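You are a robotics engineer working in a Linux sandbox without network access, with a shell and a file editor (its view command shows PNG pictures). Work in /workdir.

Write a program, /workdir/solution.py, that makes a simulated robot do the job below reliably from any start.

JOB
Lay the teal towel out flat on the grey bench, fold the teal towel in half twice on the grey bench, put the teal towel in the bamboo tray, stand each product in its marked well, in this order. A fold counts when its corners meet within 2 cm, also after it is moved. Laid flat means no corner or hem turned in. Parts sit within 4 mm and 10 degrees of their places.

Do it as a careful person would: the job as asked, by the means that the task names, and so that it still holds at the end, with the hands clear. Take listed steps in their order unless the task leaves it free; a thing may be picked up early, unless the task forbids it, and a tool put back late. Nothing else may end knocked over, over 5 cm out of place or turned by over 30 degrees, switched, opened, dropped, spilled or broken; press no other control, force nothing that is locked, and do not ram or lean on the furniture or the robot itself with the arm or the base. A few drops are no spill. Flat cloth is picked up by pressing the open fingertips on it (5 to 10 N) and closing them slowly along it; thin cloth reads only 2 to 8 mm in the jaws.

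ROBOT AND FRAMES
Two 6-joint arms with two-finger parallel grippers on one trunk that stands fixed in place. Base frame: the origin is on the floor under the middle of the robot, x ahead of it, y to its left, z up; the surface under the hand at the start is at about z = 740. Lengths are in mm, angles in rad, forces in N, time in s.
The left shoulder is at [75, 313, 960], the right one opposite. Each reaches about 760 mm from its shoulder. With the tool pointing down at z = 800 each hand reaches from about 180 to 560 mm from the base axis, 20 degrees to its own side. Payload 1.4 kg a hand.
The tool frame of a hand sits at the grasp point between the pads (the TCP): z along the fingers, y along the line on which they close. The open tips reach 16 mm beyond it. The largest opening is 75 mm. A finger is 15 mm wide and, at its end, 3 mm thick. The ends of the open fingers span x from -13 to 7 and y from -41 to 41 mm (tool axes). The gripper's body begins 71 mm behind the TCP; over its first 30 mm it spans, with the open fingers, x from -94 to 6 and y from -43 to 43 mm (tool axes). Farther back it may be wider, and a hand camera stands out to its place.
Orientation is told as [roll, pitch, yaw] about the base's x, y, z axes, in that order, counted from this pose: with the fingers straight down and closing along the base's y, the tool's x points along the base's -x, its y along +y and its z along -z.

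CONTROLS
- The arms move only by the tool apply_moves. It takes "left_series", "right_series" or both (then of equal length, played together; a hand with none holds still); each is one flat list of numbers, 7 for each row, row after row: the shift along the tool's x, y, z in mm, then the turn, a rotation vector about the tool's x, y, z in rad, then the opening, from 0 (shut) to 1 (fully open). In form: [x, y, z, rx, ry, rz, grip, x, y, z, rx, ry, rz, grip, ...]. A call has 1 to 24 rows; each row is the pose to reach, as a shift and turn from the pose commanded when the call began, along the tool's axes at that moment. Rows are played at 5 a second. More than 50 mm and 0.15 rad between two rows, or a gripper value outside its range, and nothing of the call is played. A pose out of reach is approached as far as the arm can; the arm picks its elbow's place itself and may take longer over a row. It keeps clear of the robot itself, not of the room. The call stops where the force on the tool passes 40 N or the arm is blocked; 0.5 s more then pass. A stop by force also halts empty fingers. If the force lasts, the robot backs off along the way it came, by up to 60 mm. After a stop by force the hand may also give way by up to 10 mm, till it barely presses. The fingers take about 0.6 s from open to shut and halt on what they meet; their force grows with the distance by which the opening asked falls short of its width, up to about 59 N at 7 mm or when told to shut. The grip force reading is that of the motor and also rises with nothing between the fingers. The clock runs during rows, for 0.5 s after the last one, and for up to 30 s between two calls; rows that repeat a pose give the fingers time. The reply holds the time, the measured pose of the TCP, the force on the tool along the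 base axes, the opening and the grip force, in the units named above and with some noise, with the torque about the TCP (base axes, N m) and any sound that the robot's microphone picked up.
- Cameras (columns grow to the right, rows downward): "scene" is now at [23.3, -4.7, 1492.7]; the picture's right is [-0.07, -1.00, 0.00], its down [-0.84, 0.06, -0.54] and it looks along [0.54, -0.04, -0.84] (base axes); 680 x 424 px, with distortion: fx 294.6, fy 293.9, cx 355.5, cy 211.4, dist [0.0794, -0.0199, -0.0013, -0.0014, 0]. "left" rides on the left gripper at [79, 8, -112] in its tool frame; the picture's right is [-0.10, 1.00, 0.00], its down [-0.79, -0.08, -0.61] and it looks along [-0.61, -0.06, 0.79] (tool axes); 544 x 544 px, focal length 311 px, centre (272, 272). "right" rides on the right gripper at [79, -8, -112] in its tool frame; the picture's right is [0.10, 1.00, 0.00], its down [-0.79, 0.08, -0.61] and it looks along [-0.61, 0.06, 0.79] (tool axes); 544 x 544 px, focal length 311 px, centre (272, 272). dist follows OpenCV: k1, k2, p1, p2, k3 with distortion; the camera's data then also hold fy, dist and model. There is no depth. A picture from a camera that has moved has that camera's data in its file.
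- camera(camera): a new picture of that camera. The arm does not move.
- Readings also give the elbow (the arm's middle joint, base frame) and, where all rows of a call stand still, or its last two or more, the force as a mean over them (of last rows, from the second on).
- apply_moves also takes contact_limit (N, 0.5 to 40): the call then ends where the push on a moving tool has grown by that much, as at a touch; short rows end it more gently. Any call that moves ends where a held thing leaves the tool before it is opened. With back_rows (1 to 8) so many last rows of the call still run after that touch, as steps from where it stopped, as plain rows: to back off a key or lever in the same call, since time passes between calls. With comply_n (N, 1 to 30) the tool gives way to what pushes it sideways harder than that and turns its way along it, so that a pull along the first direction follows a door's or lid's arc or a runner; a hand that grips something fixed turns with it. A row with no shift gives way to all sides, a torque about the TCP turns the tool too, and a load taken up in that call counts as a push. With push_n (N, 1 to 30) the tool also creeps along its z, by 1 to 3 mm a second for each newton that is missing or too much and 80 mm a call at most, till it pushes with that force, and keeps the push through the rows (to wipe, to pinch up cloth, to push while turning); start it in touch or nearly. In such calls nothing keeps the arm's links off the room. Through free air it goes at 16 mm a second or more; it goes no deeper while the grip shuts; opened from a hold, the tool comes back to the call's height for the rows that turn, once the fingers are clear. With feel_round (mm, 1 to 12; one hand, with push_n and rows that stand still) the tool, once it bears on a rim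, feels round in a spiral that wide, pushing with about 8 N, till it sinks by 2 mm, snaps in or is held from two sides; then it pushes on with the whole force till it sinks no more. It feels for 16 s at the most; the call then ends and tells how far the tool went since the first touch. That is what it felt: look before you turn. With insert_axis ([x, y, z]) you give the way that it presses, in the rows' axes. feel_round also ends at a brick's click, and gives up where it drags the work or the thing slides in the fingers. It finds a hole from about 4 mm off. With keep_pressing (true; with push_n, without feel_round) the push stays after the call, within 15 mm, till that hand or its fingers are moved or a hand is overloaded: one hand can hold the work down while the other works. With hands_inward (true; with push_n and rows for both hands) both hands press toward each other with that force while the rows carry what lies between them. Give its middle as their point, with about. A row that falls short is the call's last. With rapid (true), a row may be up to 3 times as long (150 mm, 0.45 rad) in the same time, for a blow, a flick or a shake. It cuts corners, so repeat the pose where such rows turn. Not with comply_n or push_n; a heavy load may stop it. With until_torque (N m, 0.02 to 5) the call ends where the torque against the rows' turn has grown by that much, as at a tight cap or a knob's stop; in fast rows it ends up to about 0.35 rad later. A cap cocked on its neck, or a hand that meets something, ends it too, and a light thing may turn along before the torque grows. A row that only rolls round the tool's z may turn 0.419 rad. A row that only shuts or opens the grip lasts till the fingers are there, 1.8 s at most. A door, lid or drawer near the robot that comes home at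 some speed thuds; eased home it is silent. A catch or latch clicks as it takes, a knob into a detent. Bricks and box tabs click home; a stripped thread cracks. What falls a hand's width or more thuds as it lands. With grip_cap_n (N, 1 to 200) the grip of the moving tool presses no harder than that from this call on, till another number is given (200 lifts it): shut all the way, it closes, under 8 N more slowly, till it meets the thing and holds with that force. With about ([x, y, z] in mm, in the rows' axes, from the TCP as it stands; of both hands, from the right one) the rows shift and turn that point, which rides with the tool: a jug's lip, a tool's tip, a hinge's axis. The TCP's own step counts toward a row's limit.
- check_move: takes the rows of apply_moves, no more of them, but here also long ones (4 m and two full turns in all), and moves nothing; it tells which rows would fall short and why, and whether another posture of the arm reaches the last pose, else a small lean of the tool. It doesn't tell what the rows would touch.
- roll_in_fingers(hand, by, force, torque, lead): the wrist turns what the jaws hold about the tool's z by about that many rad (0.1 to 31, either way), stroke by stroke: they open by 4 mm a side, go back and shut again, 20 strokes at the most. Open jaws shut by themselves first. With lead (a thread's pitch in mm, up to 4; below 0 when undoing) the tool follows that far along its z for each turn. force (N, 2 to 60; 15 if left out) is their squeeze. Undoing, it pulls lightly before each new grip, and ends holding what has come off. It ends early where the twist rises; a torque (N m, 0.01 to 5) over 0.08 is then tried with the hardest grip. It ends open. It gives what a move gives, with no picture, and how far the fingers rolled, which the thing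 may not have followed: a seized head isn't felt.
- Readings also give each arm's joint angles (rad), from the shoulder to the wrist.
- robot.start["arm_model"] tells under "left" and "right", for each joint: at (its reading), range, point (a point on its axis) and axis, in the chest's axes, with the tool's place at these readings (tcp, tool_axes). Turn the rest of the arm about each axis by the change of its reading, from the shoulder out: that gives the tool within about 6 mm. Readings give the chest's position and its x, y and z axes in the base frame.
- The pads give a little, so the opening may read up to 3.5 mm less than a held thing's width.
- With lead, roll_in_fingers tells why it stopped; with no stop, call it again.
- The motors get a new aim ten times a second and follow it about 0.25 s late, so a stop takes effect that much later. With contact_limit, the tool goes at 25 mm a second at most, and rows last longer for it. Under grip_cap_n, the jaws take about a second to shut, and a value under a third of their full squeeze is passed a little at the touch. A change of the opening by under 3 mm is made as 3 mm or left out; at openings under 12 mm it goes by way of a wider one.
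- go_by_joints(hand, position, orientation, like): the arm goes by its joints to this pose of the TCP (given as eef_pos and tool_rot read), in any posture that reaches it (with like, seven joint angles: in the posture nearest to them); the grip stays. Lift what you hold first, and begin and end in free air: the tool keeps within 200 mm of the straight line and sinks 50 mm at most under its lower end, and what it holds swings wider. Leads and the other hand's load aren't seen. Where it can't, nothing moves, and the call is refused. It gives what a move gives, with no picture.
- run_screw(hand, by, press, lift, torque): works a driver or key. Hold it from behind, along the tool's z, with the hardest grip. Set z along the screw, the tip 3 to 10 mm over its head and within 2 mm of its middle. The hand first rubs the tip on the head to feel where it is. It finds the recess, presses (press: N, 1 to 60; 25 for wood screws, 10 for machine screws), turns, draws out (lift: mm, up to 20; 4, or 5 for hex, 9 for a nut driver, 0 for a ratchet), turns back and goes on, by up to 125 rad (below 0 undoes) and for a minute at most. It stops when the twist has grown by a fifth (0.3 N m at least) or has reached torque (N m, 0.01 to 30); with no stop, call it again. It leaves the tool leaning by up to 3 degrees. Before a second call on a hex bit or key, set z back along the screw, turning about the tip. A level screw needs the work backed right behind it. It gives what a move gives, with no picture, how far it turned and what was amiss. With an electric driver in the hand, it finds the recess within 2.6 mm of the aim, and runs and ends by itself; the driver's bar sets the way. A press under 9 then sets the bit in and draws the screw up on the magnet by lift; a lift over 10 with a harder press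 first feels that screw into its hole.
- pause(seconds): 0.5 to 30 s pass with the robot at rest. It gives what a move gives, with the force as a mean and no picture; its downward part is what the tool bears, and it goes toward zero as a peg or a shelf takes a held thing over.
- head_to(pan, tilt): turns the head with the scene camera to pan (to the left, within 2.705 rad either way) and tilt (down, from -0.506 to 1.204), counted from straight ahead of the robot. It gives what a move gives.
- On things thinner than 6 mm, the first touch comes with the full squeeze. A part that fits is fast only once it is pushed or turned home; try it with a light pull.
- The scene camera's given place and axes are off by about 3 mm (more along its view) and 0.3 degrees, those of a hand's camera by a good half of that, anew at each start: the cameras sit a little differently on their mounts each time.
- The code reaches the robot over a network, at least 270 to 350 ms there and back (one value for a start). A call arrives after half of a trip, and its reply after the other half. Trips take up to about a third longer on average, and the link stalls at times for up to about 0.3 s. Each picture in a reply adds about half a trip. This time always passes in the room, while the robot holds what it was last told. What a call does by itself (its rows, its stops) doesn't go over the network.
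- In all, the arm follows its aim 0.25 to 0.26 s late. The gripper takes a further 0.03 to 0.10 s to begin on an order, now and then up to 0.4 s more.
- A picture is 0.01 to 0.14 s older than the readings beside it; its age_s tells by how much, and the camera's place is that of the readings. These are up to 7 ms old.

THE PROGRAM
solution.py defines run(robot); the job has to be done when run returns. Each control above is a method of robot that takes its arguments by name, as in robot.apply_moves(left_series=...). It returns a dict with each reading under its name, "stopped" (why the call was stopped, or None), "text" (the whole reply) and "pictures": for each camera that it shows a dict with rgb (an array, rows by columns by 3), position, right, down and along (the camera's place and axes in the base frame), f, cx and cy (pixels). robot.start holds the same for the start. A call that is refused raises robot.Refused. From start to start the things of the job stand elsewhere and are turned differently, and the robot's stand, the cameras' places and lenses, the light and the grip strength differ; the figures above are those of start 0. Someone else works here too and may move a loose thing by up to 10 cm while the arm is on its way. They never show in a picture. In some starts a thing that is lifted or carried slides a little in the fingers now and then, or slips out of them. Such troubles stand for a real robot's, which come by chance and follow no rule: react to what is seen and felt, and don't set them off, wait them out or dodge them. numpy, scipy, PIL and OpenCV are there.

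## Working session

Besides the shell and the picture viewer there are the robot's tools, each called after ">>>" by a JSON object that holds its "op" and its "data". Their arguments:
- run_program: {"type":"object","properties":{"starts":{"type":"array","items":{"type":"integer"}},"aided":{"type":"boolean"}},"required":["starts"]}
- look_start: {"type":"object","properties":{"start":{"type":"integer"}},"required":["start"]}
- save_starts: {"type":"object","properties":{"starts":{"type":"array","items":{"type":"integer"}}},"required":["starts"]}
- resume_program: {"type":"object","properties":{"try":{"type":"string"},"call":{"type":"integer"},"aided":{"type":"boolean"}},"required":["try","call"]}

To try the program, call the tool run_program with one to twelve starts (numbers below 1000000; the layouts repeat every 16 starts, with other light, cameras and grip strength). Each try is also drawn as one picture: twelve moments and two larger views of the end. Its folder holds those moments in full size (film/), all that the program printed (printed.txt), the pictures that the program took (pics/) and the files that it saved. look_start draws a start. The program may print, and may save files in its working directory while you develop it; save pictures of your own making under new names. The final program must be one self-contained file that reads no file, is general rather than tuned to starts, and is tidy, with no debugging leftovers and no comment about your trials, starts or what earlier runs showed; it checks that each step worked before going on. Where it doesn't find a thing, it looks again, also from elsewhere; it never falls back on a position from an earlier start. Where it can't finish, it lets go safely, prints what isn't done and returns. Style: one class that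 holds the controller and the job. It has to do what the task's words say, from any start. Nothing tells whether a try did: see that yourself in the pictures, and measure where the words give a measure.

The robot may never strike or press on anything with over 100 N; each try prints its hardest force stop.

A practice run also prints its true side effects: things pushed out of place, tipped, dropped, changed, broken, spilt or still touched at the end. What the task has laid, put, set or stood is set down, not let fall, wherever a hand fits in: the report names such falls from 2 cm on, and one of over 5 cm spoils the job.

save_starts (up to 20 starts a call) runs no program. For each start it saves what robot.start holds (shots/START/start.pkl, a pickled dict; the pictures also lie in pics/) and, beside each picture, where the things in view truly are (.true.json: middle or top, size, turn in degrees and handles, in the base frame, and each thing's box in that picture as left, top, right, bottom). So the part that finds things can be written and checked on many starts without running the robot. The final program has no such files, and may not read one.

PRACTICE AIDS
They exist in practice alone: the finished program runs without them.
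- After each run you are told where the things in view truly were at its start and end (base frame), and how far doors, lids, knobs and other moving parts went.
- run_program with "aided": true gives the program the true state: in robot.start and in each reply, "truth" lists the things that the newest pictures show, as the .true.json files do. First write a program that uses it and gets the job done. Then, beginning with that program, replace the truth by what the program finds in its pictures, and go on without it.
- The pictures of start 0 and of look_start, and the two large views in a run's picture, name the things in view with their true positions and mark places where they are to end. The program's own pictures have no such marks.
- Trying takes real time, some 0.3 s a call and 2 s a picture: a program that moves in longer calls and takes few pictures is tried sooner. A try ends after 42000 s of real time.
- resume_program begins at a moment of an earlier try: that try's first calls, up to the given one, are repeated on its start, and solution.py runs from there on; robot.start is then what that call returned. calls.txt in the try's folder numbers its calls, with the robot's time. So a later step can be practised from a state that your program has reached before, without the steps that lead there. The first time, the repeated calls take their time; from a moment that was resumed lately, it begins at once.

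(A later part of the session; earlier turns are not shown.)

```bash
cd /workdir && cat src/h_job.py src/d_towel.py dev/x19.py dev/build.py
```

```text
    # -------------------------------------------------------------- the job

    def folded(self, view, layers):
        """The towel's corners, if its outline is that of a towel that lies in so many layers; else None."""
        quad, sides, area = self.towel_quad(view, layers)
        self.robot.tw(layers, quad, sides, area)
        wanted, slack = ((152, 152, 305, 305), 25) if layers == 2 else ((153,) * 4, 42)
        return quad if 0.88 < area * layers < 1.16 and abs(np.sort(sides) - wanted).max() < slack else None

    def corner_gap(self, quad, index, height):
        """Look straight down on a corner of the folded towel, and tell how far apart its layers' corners lie."""
        quad = quad * (1, 1, 0) + height * UP
        yaw = -bearing(quad[index] - arm_base("right"))
        self.travel({"right": self.viewpoint("right", quad[index], 180, yaw, -10)}, opening=OPEN)
        gap = self.corner_spread(self.look("right"), quad, index)
        self.robot.gap(index, height, gap)
        return gap

    def fold_twice(self, quad):
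        """Fold the flat towel, turn the strip so that it points ahead, and fold it again, while all goes well."""
        self.fold(quad, 1)
        strip = self.folded(self.overlook(), 2)
        if strip is None or any(self.corner_gap(strip, index, BENCH + 11) > 27 for index in (3, 0)):
            return
        goal = np.array([348, self.lane - 55, strip[0, 2]])
        for tries in range(5):
            ahead = strip[1] + strip[2] - strip[0] - strip[3]
            angle = -bearing(ahead) - 90 * (np.linalg.norm(ahead) < 1.5 * TOWEL)
            if abs(angle) > 8 + 3 * tries or np.linalg.norm(strip.mean(0) - goal) > 20 + 3 * tries:
                self.slide(strip.mean(0) + UP, goal, angle)
            else:
                self.fold(strip, 2)
            strip = self.folded(self.overlook(), 2)
            if strip is None:
                return

    def stow(self, strict):
        """Tidy the twice folded towel and put it in the tray. Gives how far apart its corners lie there, or None if
        it didn't get there. If strict, it stays on the bench unless its corners meet."""
        strokes = slides = 0
        for _ in range(7):
            stack = self.folded(self.survey(["tray"]), 4)
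            if stack is None:
                return None
            x, y, yaw = self.things["tray"]
            if np.linalg.norm(stack.mean(0)[:2] - (x, y)) < 45:
                return self.corner_gap(stack, 3, BENCH + 22)
            gap = self.corner_gap(stack, 3, BENCH + 17)
            middle, yaw = at_height(stack.mean(0), BENCH + 17), squared(yaw)
            goal = np.array([np.clip(x - (self.lane - y) * np.tan(np.radians(yaw)), 330, 430), self.lane, middle[2]])
            angle = 0.7 * yaw - bearing(stack[1] + stack[2] - stack[0] - stack[3])
            if 18 < gap < 45 and strokes < 2 and not slides:
                strokes += 1
                self.stroke(stack)
            elif gap > NEAT + 2 and strict or abs(middle[1] - self.lane) > 130:
                return None
            elif (abs(angle) > 10 or np.linalg.norm(middle - goal) > 25) and slides < 2:
                slides += 1
                self.slide(middle, goal, angle)
            else:
                self.put_in_tray(stack)
        return None

    def do_towel(self):
        """Lay the towel flat, fold it twice and put it in the tray; where that goes wrong, open it and begin anew.
        Tells whether its corners meet."""
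        for attempt in range(1, ATTEMPTS + 1):
            self.lane = self.find_lane(self.survey(["tray"]))
            self.fold_twice(self.lay_flat())
            gap = self.stow(attempt < ATTEMPTS)
            if gap is not None and (gap <= NEAT or attempt == ATTEMPTS):
                return gap <= NEAT
            self.robot.again()
            stack = self.folded(self.overlook(), 4)
            if stack is not None and attempt < ATTEMPTS:
                self.spread((at_height(stack[3], BENCH + 17), bearing(stack.mean(0) - stack[3]), 0), True)
        raise Unfinished("the towel isn't folded and in the tray")

    def stop_safely(self):
        """Set down what the hands hold, and take them away."""
        if self.taken_at is not None:
            self.set_down(self.taken_at)
        holding = [hand for hand in HANDS if self.holds(hand)]
        if holding:
            self.lay_down([{hand: (at_height(self.tips(hand), CLOTH + 10), self.aim(hand)[1]) for hand in holding}] * 2)
        self.park()

    def run(self):
        left_to_do = ["fold the towel and put it in the tray", "stand the products in their wells"]
        try:
            self.calibrate()
            neat = self.do_towel()
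            left_to_do[:1] = [] if neat else ["make the towel's corners meet within 2 cm"]
            self.stand_products()
            left_to_do.pop()
            self.park()
        except (Unfinished, self.robot.Refused) as trouble:
            print("Stopped:", trouble)
            with suppress(self.robot.Refused):
                self.stop_safely()
        print("Not done: " + "; ".join(left_to_do) if left_to_do else "Done.")
    # -------------------------------------------------------------- seeing the towel

    def towel_outline(self, view, z=CLOTH - 1, folded=False):
        """The towel's outline at height z, anticlockwise in steps of 1 mm, and which of it is in plain view."""
        light = cv2.GaussianBlur(view["rgb"], (0, 0), 0.7) ** 2
        grid = ground(160, 900, -680, 520, z, 1.0)
        pixels = project(view, grid)
        red, green, blue = np.moveaxis(sample(light, pixels), -1, 0)
        clear = sample(view["clear"], pixels) > 0.99
        teal, sheen = ((green > ratio * red + 0.01) & (blue > 0.53 * green) & (blue < 1.4 * green) & clear
                       for ratio in (1.75, 1.2 if folded else 1.75))
        teal = cv2.morphologyEx(teal.astype("u1"), cv2.MORPH_OPEN, np.ones((3, 3)))
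        teal = cv2.morphologyEx(teal, cv2.MORPH_CLOSE, np.ones((41, 41))) & sheen  # cloth seen aslant looks pale
        outlines = cv2.findContours(teal, cv2.RETR_EXTERNAL, cv2.CHAIN_APPROX_NONE)[0]
        if not outlines or max(map(cv2.contourArea, outlines)) < 400:
            return None, None
        cells = max(outlines, key=cv2.contourArea)[::-1, 0]
        plain = cv2.erode(clear.astype("u1"), np.ones((7, 7)))[cells[:, 1], cells[:, 0]]
        points = gaussian_filter1d(grid[cells[:, 1], cells[:, 0]], 1.5, axis=0, mode="wrap")
        run = np.r_[0, np.linalg.norm(np.diff(points, axis=0), axis=1).cumsum()]
        steps = np.arange(0, run[-1])
        return np.array([np.interp(steps, run, column) for column in points.T]).T, np.interp(steps, run, plain) > 0.5

    def towel_corners(self, view, z=CLOTH - 1, folded=False):
        """The outline's corners as (point, inward bearing, merit), the most like a free corner of the towel first."""
        outline, plain = self.towel_outline(view, z, folded)
        if outline is None:
            return []
        ahead, behind = (unit(np.roll(outline, n, 0) - outline) for n in (-18, 18))
        bend = np.degrees(np.arctan2(np.cross(ahead, behind)[:, 2], (ahead * behind).sum(1))) % 360
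        corners = []
        for i in np.flatnonzero((bend == minimum_filter1d(bend, 25, mode="wrap")) & (bend < 140)):
            sides, lengths = [], []
            for way in (1, -1):
                index = (i + way * np.arange(5, 70)) % len(outline)
                seen = outline[index[:np.r_[plain[index], False].argmin()]]
                if len(seen) >= 10:
                    middle = seen[:20].mean(0)
                    along = np.linalg.svd(seen[:20] - middle)[2][0]
                    along *= np.sign(along @ (middle - outline[i]))
                    sides.append((middle, along))
                    lengths.append(np.r_[abs(np.cross(along, seen - middle)[:, 2]) < 3, False].argmin())
            if len(sides) == 2:
                (a, u), (b, v) = sides
                angle = (bearing(v) - bearing(u)) % 360
                point = a + u * np.cross(b - a, v)[2] / np.cross(u, v)[2] if 30 < angle < 150 else outline[i]
                blunt = np.linalg.norm(outline - point, axis=1).min()
                merit = min(lengths) / 2 - 0.7 * max(0, abs(angle - 90) - 8) - 5 * max(0, blunt - 3)
                corners.append((point if blunt < 8 else outline[i], bearing(u) + angle / 2, merit))
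        return sorted(corners, key=lambda corner: -corner[2])

    def towel_quad(self, view, layers=1):
        """The outline's four outermost points (near right, far right, far left, near left), the lengths of the
        sides that start at them, and the outline's share of the open towel's area."""
        outline, _ = self.towel_outline(view, BENCH + 4 * min(layers, 3))
        if outline is None:
            raise Unfinished("the towel isn't to be seen")
        angle = squared(cv2.minAreaRect(outline[:, :2].astype("f4"))[2])
        quad = np.array([outline[(outline @ heading(angle + a)).argmax()] for a in (-135, -45, 45, 135)])
        sides = np.linalg.norm(quad - np.roll(quad, -1, 0), axis=1)
        return quad, sides, cv2.contourArea(outline[:, :2].astype("f4")) / TOWEL ** 2

    def towel_end(self, view, near, outward, across, height):
        """Where the towel's side, seen from beside it, ends in the outward direction; None if not near the point.
        The end is measured in a plane that faces the camera, so that its height matters little."""
        outline, plain = self.towel_outline(view, BENCH + 2, True)
        if outline is None:
            return None
        axes, origin = np.array([outward, across, UP]), at_height(near, BENCH)
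        points, eye = (outline - origin) @ axes.T, axes @ (view["eye"] - origin)
        end = 0
        for window in (70, 32):
            side = points[abs(points[:, 0] - end + window) < window / 2, 1].min(initial=99)
            sight = np.array([0, side - eye[1], height - eye[2]])
            profile = eye + (points - eye) * ((sight @ sight) / ((points - eye) @ sight))[:, None]
            reach = np.where(np.hypot(profile[:, 1] - side, profile[:, 2] - height) < 16, profile[:, 0], -999)
            end = reach.max()
        return near + end * outward + side * across if np.hypot(end, side) < 60 and plain[reach.argmax()] else None


    def corner_spread(self, view, quad, index):
        """How far apart the layers' corners lie at one corner of the folded towel, from a view straight down on it:
        the widest distance among the outline's corners there and the corner of the top layer."""
        grid = ground(-100, 35, -100, 35, 0, 0.5)
        points = quad[index] + grid[..., :2] @ unit(quad[index] - quad[[index - 1, index - 3]])
        log = cv2.GaussianBlur(np.log(sample(view["rgb"], project(view, points)) + 0.03), (0, 0), 1.3)
        red, green, blue = np.moveaxis(log, -1, 0)
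        teal = (green - red > 0.12) & (green - blue < 0.4) & (green - blue > -0.25)
        teal = cv2.morphologyEx(teal.astype("u1"), cv2.MORPH_OPEN, np.ones((3, 3)))
        if not teal[:60, :60].any():
            return np.inf
        gx, gy = (cv2.Sobel(green - cv2.GaussianBlur(green, (0, 0), 3), -1, i, 1 - i) for i in (1, 0))
        lines = np.linalg.norm(cv2.GaussianBlur(np.dstack([gx * gx - gy * gy, 2 * gx * gy]), (0, 0), 2), axis=2)
        plain = cv2.distanceTransform(teal & (lines < 9 * np.median(lines[teal > 0])), cv2.DIST_L2, 5) > 8.5
        faces, pieces = (cv2.connectedComponents(mask.astype("u1"))[1] for mask in (plain, teal))
        top, whole = (grid[labels == np.bincount(labels[:60, :60].ravel(), minlength=2)[1:].argmax() + 1]
                      for labels in (faces, pieces))
        if not len(top):
            return np.inf
        ends = np.array([whole[(whole @ heading(angle)).argmax()] for angle in range(-5, 96, 5)])
        sharp = (np.linalg.norm(ends[2:] - ends[:-2], axis=1) < 4) & (ends[1:-1].min(1) > -50)
        corners = np.r_[ends[1:-1][sharp], [top[(top @ heading(45)).argmax()] + (6, 6, 0)]]
        return np.linalg.norm(corners[:, None] - corners, axis=2).max()
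ORD={}
def fmt(x): return str(np.round(x).astype(int).tolist()).replace(' ','')
def towel_hooks(j,s,limit):
    def corners(): return np.array(s.truth['teal towel']['own_corners'])
    def tw(layers,q,L,a): s.p('TW',layers,q.round().tolist(),L.round(),round(a,3),corners().tolist()); ORD['q']=q; s.mark('tw%d'%s.n)
    def gap(i,h,g):
        c=corners(); s.p('PEEK',{11:'f1',17:'f2',22:'tray'}[int(h-BENCH)],'right',s.n,g)
        if h==BENCH+11:
            if i==3:
                r=np.argsort(c[:,1]); R=sorted(r[:2],key=lambda i:c[i,2]); Lf=sorted(r[2:],key=lambda i:c[i,2]); ORD['o']=[R[0],R[1],Lf[1],Lf[0]]
                A,B,C,D=c[ORD['o']]; u=unit(at_height(A+B-C-D,0)); F=np.array([u,np.cross(u,UP)]).T
                print('f1',fmt([(B-A)@F,(C-D)@F*[-1,1]]),end='')
            print(' m%.0f'%g,end='' if i==3 else '|')
        else:
            A,B,C,D=c[ORD['o']]; q=ORD['q']; yaw=bearing(q[1]+q[2]-q[0]-q[3]); F=np.array([-heading(yaw),heading(yaw+90)]).T
            x=fmt(np.array([B-A,C-A,D-A])@F); d=np.linalg.norm(c[:,None,:2]-c[:,:2],axis=-1).max()
            if h==BENCH+22 or not np.allclose(np.array([B-A,C-A,D-A]),ORD.get('last',0),atol=2.5): print('TRAY' if h==BENCH+22 else '',x,'%.0f m%.0f'%(d,g),end='|')
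            ORD['last']=np.array([B-A,C-A,D-A])
    def again():
        print('AGAIN',int(j.reading['clock']),end=' '); s.mark('again')
        if j.reading['clock']>limit-250: raise RuntimeError('long')
    over=j.lay_flat
    s.__dict__.update(tw=tw,gap=gap,again=again)
    p=s.p
    def guard(*a):
        p(*a)
        if a[0]=='FLAT':
            print('%d'%(100*a[1]),end=' ')
            if j.reading['clock']>limit-120: raise RuntimeError('long')
    s.p=guard
def main(j,s):
    towel_hooks(j,s,640)
    j.calibrate(); s.mark('cal'); print(j.do_towel(),int(j.reading['clock']))
"build.py EXPERIMENT [RUNPREFIX MARK] -> solution.py"
import sys,glob,pickle
src=''.join(open(f).read() for f in sorted(glob.glob('/workdir/src/*.py')))
if len(sys.argv)>1:
    S=[]
    for pre,mark in zip(sys.argv[2::2],sys.argv[3::2]):
        for d in sorted(glob.glob(f'/workdir/runs/{pre}*')):
            try: st=pickle.load(open(d+'/states.pkl','rb')).get(mark)
            except Exception: continue
            if st:
                calls={int(l.split()[0]):l for l in open(d+'/calls.txt') if l[0].isdigit()}; n=st[0]
                while 'camera' in calls.get(n,''): n-=1
                S.append((n,st[1],d.split('/')[-1])); print(d.split('/')[-1],n,end='; ')
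    src+=f'\nSTATES={S!r}\n'+open('/workdir/dev/dbg.py').read()+open(f'/workdir/dev/{sys.argv[1]}.py').read()
compile(src,'s','exec'); open('/workdir/solution.py','w').write(src)
```

```bash
cd /workdir && cat src/c_see.py dev/dbg.py dev/grid.py; ls runs | tail -30; ls -d src_bak*
```

```text
    # -------------------------------------------------------------- pictures

    def look(self, camera):
        """A new picture, white-balanced on the bench, with the camera's true place."""
        picture = self.robot.camera(camera=camera)["pictures"][camera]
        view = {
            "camera": camera,
            "given": (np.array(picture["position"], float),
                      np.array([picture[axis] for axis in ("right", "down", "along")], float).T),
            "focal": np.array([picture["f"], picture.get("fy", picture["f"])]),
            "centre": np.array([picture["cx"], picture["cy"]]) - 0.5,
            "dist": picture.get("dist", [0] * 5),
            "slack": np.zeros(6),
        }
        rgb = np.asarray(picture["rgb"], "f4")
        clear = np.ones(rgb.shape[:2], "u1")
        if camera in HANDS:
            view["read"] = self.read_pose(camera)
        self.aim_camera(view)
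        for hand in HANDS:
            for part in self.arm_parts(hand, hand == camera):
                if hand == camera or ((part - view["eye"]) @ view["axes"][:, 2]).min() > 20:
                    cv2.fillConvexPoly(clear, cv2.convexHull(project(view, part).astype("i4")), 0)
        view["clear"] = clear.astype("f4")
        pixels = project(view, ground(200, 900, -500, 500, BENCH, 8))
        colours = sample(rgb, pixels)[sample(view["clear"], pixels) > 0.99]
        if len(colours) < 20:
            colours = rgb.reshape(-1, 3)
        darkest = colours.min(1)
        view["rgb"] = rgb / np.median(colours[darkest >= 0.8 * np.percentile(darkest, 95)], 0).clip(20)
        return view

    def overlook(self):
        """A picture of the whole bench with the hands out of the way."""
        self.park()
        return self.look("scene")

    def arm_parts(self, hand, own_view):
        """Points whose convex hulls cover the arm; for its own camera only the gripper."""
        p, R = self.pose(hand)
        half = self.gap(hand) / 2
        parts = [[(x, y, z) for x in (12, -96) for y in (-46, 46) for z in (-66, -130)]]
        for side in (-1, 1):
            parts.append([(x, side * (half + y), 17) for x in (6, -8) for y in (-2, 4)]
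                         + [(x, side * (half + y), z) for x in (12, -82) for y in (-2, 27) for z in (-48, -72)])
        parts = [np.array(part) @ R.T + p for part in parts]
        if not own_view:
            joints = [*arm_joints(hand, p, R)[0][1:5], R @ [-44, 0, -110] + p]
            links = [(*pair, 48) for pair in zip(joints, joints[1:])] + [(joints[3], R @ [92, 0, -115] + p, 24)]
            ball = unit(np.indices((3, 3, 3)).reshape(3, -1).T - 1.0)
            parts += [np.r_[a + radius * ball, b + radius * ball] for a, b, radius in links]
        return parts

    def aim_camera(self, view):
        """Set the view's eye and axes from its given place and the calibration, and for a hand its true pose."""
        eye, axes = view["given"]
        camera = view["camera"]
        mount = self.mounts[camera]
        if camera in HANDS:
            p, R = view["read"]
            true_p, true_R = self.true_pose(camera, p, R)
            eye, axes = true_p + true_R @ R.T @ (eye - p), true_R @ R.T @ axes
        view["eye"] = eye + axes @ mount[:3] + view["slack"][:3]
        view["axes"] = turn(view["slack"][3:]) @ axes @ turn(mount[3:])
        if camera in HANDS:
            twist = turn(view["slack"][3:])
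            view["tool"] = eye + view["slack"][:3] + twist @ (true_p - eye), twist @ true_R

    # -------------------------------------------------------------- fitting edge models to pictures

    def trace(self, view, spots, across, span, contrast=None):
        """Search span pixels to each side of these spots for an edge with the given contrast, or with any. Gives
        the edges' pixels, their strengths (0 where there is none), and where the spot is in plain view."""
        step = max(0.5, span / 20)
        offsets = np.arange(-span - 3 * step, span + 3.1 * step, step)
        pixels = spots[:, None] + offsets[:, None] * across[:, None]
        if ("light", step) not in view:
            view["light", step] = cv2.GaussianBlur(view["rgb"] ** 2, (0, 0), 1.4 * step)
        light = sample(view["light", step], pixels)
        clear = sample(view["clear"], pixels) > 0.99
        rise = (light[:, 4:] - light[:, :-4]) * (clear[:, 4:] & clear[:, :-4])[..., None]
        if contrast is None:
            weight = 0.7 / (light[:, 5:-1] + light[:, 1:-5] + 0.03)
            steps = [np.linalg.norm(weight * part, axis=2) for part in (rise[:, :-2], rise[:, 1:-1], rise[:, 2:])]
        else:
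            steps = [(contrast[:, None] * part).sum(2) for part in (rise[:, :-2], rise[:, 1:-1], rise[:, 2:])]
        before, peak, after = steps
        offsets, rows = offsets[3:-3], np.arange(len(spots))
        strong = (peak >= before) & (peak > after) & (peak > 0.05) & (before > 0) & (after > 0)
        best = (strong * np.minimum(peak, 0.6 if contrast is None else 0.3) * (1 - 0.5 * (offsets / span) ** 2)).argmax(1)
        before, peak, after = before[rows, best], peak[rows, best], after[rows, best]
        shift = offsets[best] + step / 2 * (before - after) / np.minimum(before - 2 * peak + after, -1e-6)
        visible = clear[:, len(offsets) // 2 + 3]
        return spots + shift[:, None] * across, peak * (strong[rows, best] & visible), visible

    def match_edges(self, view, name, span):
        """Search for a thing's expected edges; gives points, pixels and directions, and how many are in view."""
        candidates, normals, contrast, coarse = EDGES[name]
        if view["camera"] == "scene":
            span = min(span, 4)
        pose = self.things[name]
        candidates, normals = placed(pose, candidates), placed((0, 0, pose[2]), normals)
        spots = project(view, candidates)
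        along = project(view, candidates[:, 0] + 0.1 * np.cross(UP, normals)) - spots[:, 0]
        across = unit(along[:, ::-1] * [1, -1])
        across *= np.sign(((project(view, candidates[:, 0] + 0.1 * normals) - spots[:, 0]) * across).sum(1))[:, None]
        outermost = np.arange(len(spots)), (spots * across[:, None]).sum(2).argmax(1)
        pixels, strength, visible = self.trace(view, spots[outermost], across, span, contrast)
        visible &= coarse | (span <= 8)
        if name == "bench" and view["camera"] == "scene":
            visible &= normals[:, 0] > -0.5  # the robot's own deck hides the near edge
        found = visible & (strength > 0)
        return candidates[outermost][found], pixels[found], across[found], visible.sum()

    def fit(self, views, names, spans, calibrate=(), still=False, slack=1.0):
        """Fit the named things' edges to the views, by moving the things (unless they are still), each view's
        camera within its slack, and the cameras to calibrate. Gives each view's share of edges that match."""
        hands = [hand for hand in HANDS if hand in calibrate]
        blocks = {name: (self.things[name], np.array([30, 30, 10]) * (1e-5 if still else 1)) for name in names}
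        for i, view in enumerate(views):
            blocks[i] = view["slack"], slack * np.repeat([1, 0.003], 3)
        for camera in calibrate:
            blocks["mount", camera] = self.mounts[camera], np.repeat([1.2, 0.002] if camera in HANDS else [2, 0.003], 3)
        for hand in hands:
            blocks["joints", hand] = self.errors[hand], [0.02, 0.05, 0.06, 0.07, 0.04, 0.04] + [0.015] * 4
        ends = np.cumsum([len(values) for values, _ in blocks.values()])
        columns = {key: slice(end - len(blocks[key][0]), end) for key, end in zip(blocks, ends)}
        prior = np.diag(1 / np.concatenate([sigma for _, sigma in blocks.values()]) ** 2)
        for hand in hands:  # the joints' errors mostly cancel out at the fingertips
            p = np.array([400, 300 * SIDE[hand], 780])
            pivots, axes, shares, _ = arm_joints(hand, p, facing())
            shift = np.cross(axes, p - pivots).T @ shares / 5
            prior[columns["joints", hand], columns["joints", hand]] += shift.T @ shift
        counts = np.zeros((len(views), len(names), 2))
        for span in spans:
            matches = {(i, name): self.match_edges(view, name, span) for i, view in enumerate(views) for name in names}
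            for _ in range(3):
                system = prior.copy()
                slope = prior @ np.concatenate([values * (key not in names) for key, (values, _) in blocks.items()])
                steps = {name: self.things[name].copy() for name in names}
                for (i, name), (points, pixels, across, visible) in matches.items():
                    error, rows = self.edge_errors(views[i], i, name, points, pixels, across, calibrate)
                    jacobian = np.zeros((len(error), len(prior)))
                    for key, part in rows.items():
                        jacobian[:, columns[key]] = part
                    weight = (1 + (error / (0.3 * span)) ** 2) ** -2 / (0.6 * span) ** 2
                    system += jacobian.T @ (jacobian * weight[:, None])
                    slope += jacobian.T @ (weight * error)
                    counts[i, names.index(name)] = (abs(error) < 1).sum(), visible
                change = np.linalg.solve(system, -slope)
                for key, (values, _) in blocks.items():
                    values += change[columns[key]]
                for view in views:
                    self.aim_camera(view)
                for (i, name), (points, *rest) in matches.items():
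                    own = placed((0, 0, -steps[name][2]), points - at_height(steps[name], 0))
                    matches[i, name] = placed(self.things[name], own), *rest
        return counts[..., 0].sum(1) / np.maximum(counts[..., 1].sum(1), 40)

    def lock_on(self, view, names):
        """A first guess at an arm's errors: of several tries, the one whose edges fit its picture best."""
        hand, best = view["camera"], (-1, None)
        for pitch in np.radians([0, -3, 3]):
            for side in np.radians([0, -2.5, 2.5]):
                self.errors[hand][:] = np.r_[-0.45 * side, 0.7 * pitch, -0.9 * pitch, 1.2 * pitch, side, np.zeros(5)]
                self.mounts[hand][:] = view["slack"][:] = 0
                self.aim_camera(view)
                share = self.fit([view], names, (24, 14, 8, 5, 3), [hand], still=True)[0]
                if share > best[0]:
                    best = share, self.errors[hand].copy()
        self.errors[hand][:] = best[1]
        self.mounts[hand][:] = view["slack"][:] = 0
        self.aim_camera(view)
        return best[0]

    def edge_errors(self, view, index, name, points, pixels, across, calibrate):
        """How far the points lie from their edges, in pixels, and how that changes with each block of unknowns."""
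        error, *nudged = (((project(view, points + d) - pixels) * across).sum(1)
                          for d in np.vstack([np.zeros(3), 0.01 * np.eye(3)]))
        push = (np.array(nudged) - error).T / 0.01
        twist = np.cross(points - view["eye"], push)
        spin = np.radians(np.cross(points - at_height(self.things[name], 0), push)[:, 2])
        rows = {name: np.c_[push[:, :2], spin], index: -np.c_[push, twist]}
        camera = view["camera"]
        if camera in calibrate:
            rows["mount", camera] = -np.c_[push @ view["axes"], twist @ view["axes"]]
            if camera in HANDS:
                pivots, axes, shares, _ = arm_joints(camera, *view["read"])
                rows["joints", camera] = -(np.cross(points[:, None] - pivots, push[:, None]) * axes).sum(2) @ shares
        return error, rows

    # -------------------------------------------------------------- finding the furniture

    def find_bench(self, view):
        """The bench's pose, from its far edge and its two side edges."""
        grid = ground(450, 1400, -1000, 1000, BENCH, 4)
        grey = sample(view["rgb"], project(view, grid)).min(2) > 0.5
        grey = cv2.morphologyEx(grey.astype("u1"), cv2.MORPH_OPEN, np.ones((9, 9)))
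        outline = max(cv2.findContours(grey, cv2.RETR_EXTERNAL, cv2.CHAIN_APPROX_NONE)[0], key=cv2.contourArea)[:, 0]
        outline = grid[outline[:, 1], outline[:, 0]]
        best = (0, None)
        for yaw in np.arange(-20, 20.5, 0.5):
            x, y, _ = placed((0, 0, -yaw), outline).T
            xs, ys = np.arange(400, 800, 4), np.arange(-300, 300, 4)
            far = (abs(x - 425 - xs[:, None]) < 8).sum(1)
            sides = (abs(abs(y - ys[:, None]) - 595) < 8).sum(1)
            if far.max() + sides.max() > best[0]:
                centre = placed((0, 0, yaw), [xs[far.argmax()], ys[sides.argmax()], 0])
                best = far.max() + sides.max(), np.array([centre[0], centre[1], yaw])
        return best[1]

    def find_wooden(self, view, name):
        """The pose of the tray or the caddy that fits a level view of the bench best, near the last one if any."""
        scale = 0.4

        def detail(rgb):
            log = np.log(rgb.astype("f4") + 0.06)
            layers = np.dstack([log.mean(2), 1.5 * (log[..., 0] - log[..., 1]), 1.5 * (log[..., 2] - log[..., 1])])
            wide = 12 if name == "caddy" else 30
            return cv2.GaussianBlur(layers, (0, 0), 2 * scale) - cv2.GaussianBlur(layers, (0, 0), wide * scale)

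        size = 270 if name == "caddy" else 370
        window = (100, 1000, -750, 650)
        if name in self.things:
            window = self.things[name][[0, 0, 1, 1]] + np.array([-1, 1, -1, 1]) * (size / 2 + 115)
        grid = ground(*window, CADDY_TOP, 1 / scale)
        level = detail(sample(view["rgb"], project(view, grid), 0.8))
        patch = ground(-size / 2, size / 2, -size / 2, size / 2, 0, 1 / scale)
        best = (-1, None)
        for yaw in range(0, 360 if name == "caddy" else 90, 5):
            x, y, _ = np.moveaxis(placed((0, 0, -yaw), patch), -1, 0)
            model = np.full(patch.shape, 0.9)
            model[(abs(x) < 100) & (abs(y) < 65) if name == "caddy" else np.maximum(abs(x), abs(y)) < 120] = WOOD
            for well_x, well_y, radius, colour in WELLS.values() if name == "caddy" else ():
                model[np.hypot(x - well_x, y - well_y) < radius] = WOOD / 2
                model[(abs(x - well_x) < 25.5) & (abs(y - label_row(well_y)) < 6)] = colour
            _, score, _, (column, row) = cv2.minMaxLoc(cv2.matchTemplate(level, detail(model), cv2.TM_CCORR_NORMED))
            if score > best[0]:
                best = score, np.array([*(grid[row, column, :2] + size / 2), yaw], float)
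        return best[1]

    # -------------------------------------------------------------- calibrating

    def viewpoint(self, hand, target, distance, yaw=0, tilt=20, roll=0):
        """A pose from which the hand's camera sees the target clear of the fingers; yaw counts from the arm."""
        R = facing(bearing(target - arm_base(hand)) + yaw, tilt, roll)
        return target - R @ (distance * np.array([-0.22, 0, 0.975]) + [79, 8 * SIDE[hand], -112]), R

    def survey(self, names=("tray", "caddy")):
        """Find the tray or the caddy in the scene camera's picture, if need be with the head turned aside."""
        def fits(name):
            return name in self.things and self.fit([view], [name], (4, 4, 2))[0] > 0.45

        pan, tilt = self.head
        known = {name: pose.copy() for name, pose in self.things.items()}
        for aside in (0, 0.3, -0.3):
            if aside:
                self.reading = self.robot.head_to(pan=pan + aside, tilt=tilt)
            view = self.overlook()
            if "bench" not in self.things:
                known["bench"] = self.things["bench"] = self.find_bench(view)
            for name in names:
                if not fits(name):
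                    self.things[name] = self.find_wooden(view, name)
            missing = [name for name in names if not fits(name)]
            if not missing:
                break
            self.things = {name: pose.copy() for name, pose in known.items()}
        if aside:
            self.reading = self.robot.head_to(pan=pan, tilt=tilt)
        if missing:
            raise Unfinished(f"the {missing[0]} isn't to be seen")
        return view

    def calibrate(self):
        """Measure both arms' errors and the cameras' mounts from a few pictures of the furniture."""
        views = [self.survey()]
        self.fit(views, FURNITURE, (4, 4, 2))
        targets = {"left": at_height(self.things["caddy"], 760), "right": at_height(self.things["tray"], 760)}
        angles = {"left": [(340, 0, 35, 0), (280, -60, 20, 30), (280, 60, 20, -30)],
                  "right": [(330, 0, 10, 0), (300, 80, 10, -20), (320, -40, 20, 20)]}
        for i in range(3):
            self.travel({hand: self.viewpoint(hand, targets[hand], *angles[hand][i]) for hand in HANDS})
            for hand in HANDS:
                views.append(self.look(hand))
                if i == 0:
                    self.lock_on(views[-1], FURNITURE)
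        return self.fit(views, FURNITURE, (14, 8, 5, 3, 2, 2), HANDS + ("scene",))


import pickle, time, traceback
np.set_printoptions(suppress=True,linewidth=220,precision=1)
class Spy:
    def __init__(s,robot): s.r=robot; s.start=robot.start; s.Refused=robot.Refused; s.log=[]; s.n=0; s.truth={}; s.job=None; s.out=open('out.txt','w'); s.states={}; s.t0=time.time()
    def p(s,*a): print(*a,file=s.out,flush=True)
    def __getattr__(s,name):
        def f(**k):
            import sys
            fr=sys._getframe(1); where=[]
            while fr and len(where)<7: where.append(fr.f_code.co_name); fr=fr.f_back
            where=[w for w in where if w not in('play','move','f','run','main','<module>','<dictcomp>','<listcomp>')][:3]
            r=getattr(s.r,name)(**k); s.n+=1; j=s.job
            s.log.append((name,k,r,j and pickle.dumps((j.errors,j.mounts,j.things,j.products)),where,s.n))
            for t in r.get('truth',[]): s.truth[t['name']]=t
            if name=='camera':
                t={t['name']:t for t in r.get('truth',[])}.get('teal towel')
                s.p(s.n,'cam',k['camera'],'/'.join(where),*([np.array(t['own_corners']).astype(int).tolist(),t['top_z'],t['lies_open']] if t and SHOW_TOWEL else []))
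            if name=='apply_moves' and j:
                old=j.reading; j.reading=r
                x=[l for l in r['text'].split('\n') if l and not l.startswith(('left_','right_','clock','chest','head','left joints','right joints','stops so far'))]
                for h in HANDS:
                    if h+'_series' in k:
                        p,R=j.pose(h); q,Q=j.aim(h)
                        s.p(s.n,r['clock'],'/'.join(where),h[0],'tips',j.tips(h),'err',p-q,np.degrees(rotvec(R@Q.T)),'F',r[h+'_contact_force'],'gap',r[h+'_finger_gap'])
                if x: s.p('     >>',x)
                j.reading=old
            return r
        return f
    def mark(s,tag):
        j=s.job; s.states[tag]=(s.n,pickle.dumps({k:v for k,v in j.__dict__.items() if k!='robot'})); s.p('==== MARK',tag,s.n,j.reading.get('clock'),round(time.time()-s.t0))
    def save(s):
        pickle.dump((s.start,s.log),open('log.pkl','wb')); pickle.dump(s.states,open('states.pkl','wb'))
SHOW_TOWEL=True
def run(robot):
    spy=Spy(robot); global STATE; STATE=None
    if STATES and robot.start.get('clock',1)>0:
        def far(st):
            r=pickle.loads(st[1])['reading']
            if 'left_eef_pos' in robot.start: return sum(np.abs(np.array(r[k])-robot.start[k]).sum() for k in('left_eef_pos','right_eef_pos','clock'))
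            return np.abs(np.array(next(iter(robot.start['pictures'].values()))['position'])-pickle.loads(st[1]).get('_eye',0)).sum()
        STATE=min(STATES,key=far); spy.p('RESUME',STATE[2],far(STATE),list(robot.start)[:8])
    if STATE:
        j=Job.__new__(Job); j.__dict__.update(pickle.loads(STATE[1])); j.robot=spy; spy.n=STATE[0]
    else: j=Job(spy)
    spy.job=j
    try: main(j,spy)
    except Exception as e: print('EXC',repr(e)[:150]); spy.p(traceback.format_exc())
    spy.save()
"grid.py RUN what[,what] : rectified scene pictures of all starts of a run; what = index into the scene views"
exec(open('/workdir/dev/off.py').read())
def load(d):
    st,log=pickle.load(open(d+'/log.pkl','rb')); f=Fake(st); j=Job(Fake({"head pan, tilt":[0,1],**next(q[2] for q in log if "left_eef_pos" in q[2])})); j.robot=f
    if 'left_eef_pos' in st: j.reading=st
    return j,f,log
def views(d,cams=('scene','left','right'),sel=None):
    j,f,log=load(d); V=[]
    for n,k,r,state,where,i in log:
        if 'left_eef_pos' in r: j.reading=r
        if n=='camera' and k['camera'] in cams and (sel is None or sel(i,where)):
            j.errors,j.mounts,j.things,j.products=pickle.loads(state); f.nxt=r; v=j.look(k['camera']); v.update(n=i,where=where,truth={t['name']:t for t in r.get('truth',[])},reading=j.reading,state=state); V.append(v)
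    return j,V
def level(v,box=(160,620,-290,170),lane=0,k=1.):
    g=ground(box[0],box[1],box[2]+lane,box[3]+lane,744,k); im=(sample(v['rgb'],project(v,g))[...,::-1]*190).clip(0,255).astype('u1'); im=np.rot90(im.transpose(1,0,2),2).copy()
    px=lambda q:(int(im.shape[1]-1-(q[1]-g[0,0,1])/k),int(im.shape[0]-1-(q[0]-g[0,0,0])/k))
    for q in v['truth'].get('teal towel',{}).get('own_corners',[]): cv2.circle(im,px(q),3,(0,0,255),-1)
    return im,px
if __name__=='__main__':
    ims=[]; idx=[int(a) for a in sys.argv[2].split(',')]
    for d in sorted(glob.glob(f'/workdir/runs/{sys.argv[1]}*')):
        j,V=views(d,('scene',))
        for i in idx:
            if -len(V)<=i<len(V):
                v=V[i]; t=v['truth'].get('teal towel'); y=t['centre'][1]+60 if t else 0; im,_=level(v,lane=y)
                cv2.putText(im,f"{d.split('start')[1]} #{v['n']} {t and t['lies_open']}",(4,22),0,.8,(0,0,0),2); ims.append(im)
    sheet(ims,int(sys.argv[3]) if len(sys.argv)>3 else 4,S=int(sys.argv[4]) if len(sys.argv)>4 else 300)
063_start68
063_start70
063_start72
063_start73
063_start74
063_start76
063_start77
063_start79
064_start80
064_start81
064_start83
064_start84
064_start87
064_start89
064_start92
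064_start93
065_start68
066_start68
067_start100
067_start101
067_start102
067_start103
067_start104
067_start105
067_start109
067_start111
067_start96
067_start97
067_start98
067_start99
src_bak_0155
src_bak_060
src_bak_061
src_bak_63
src_bak_64
```

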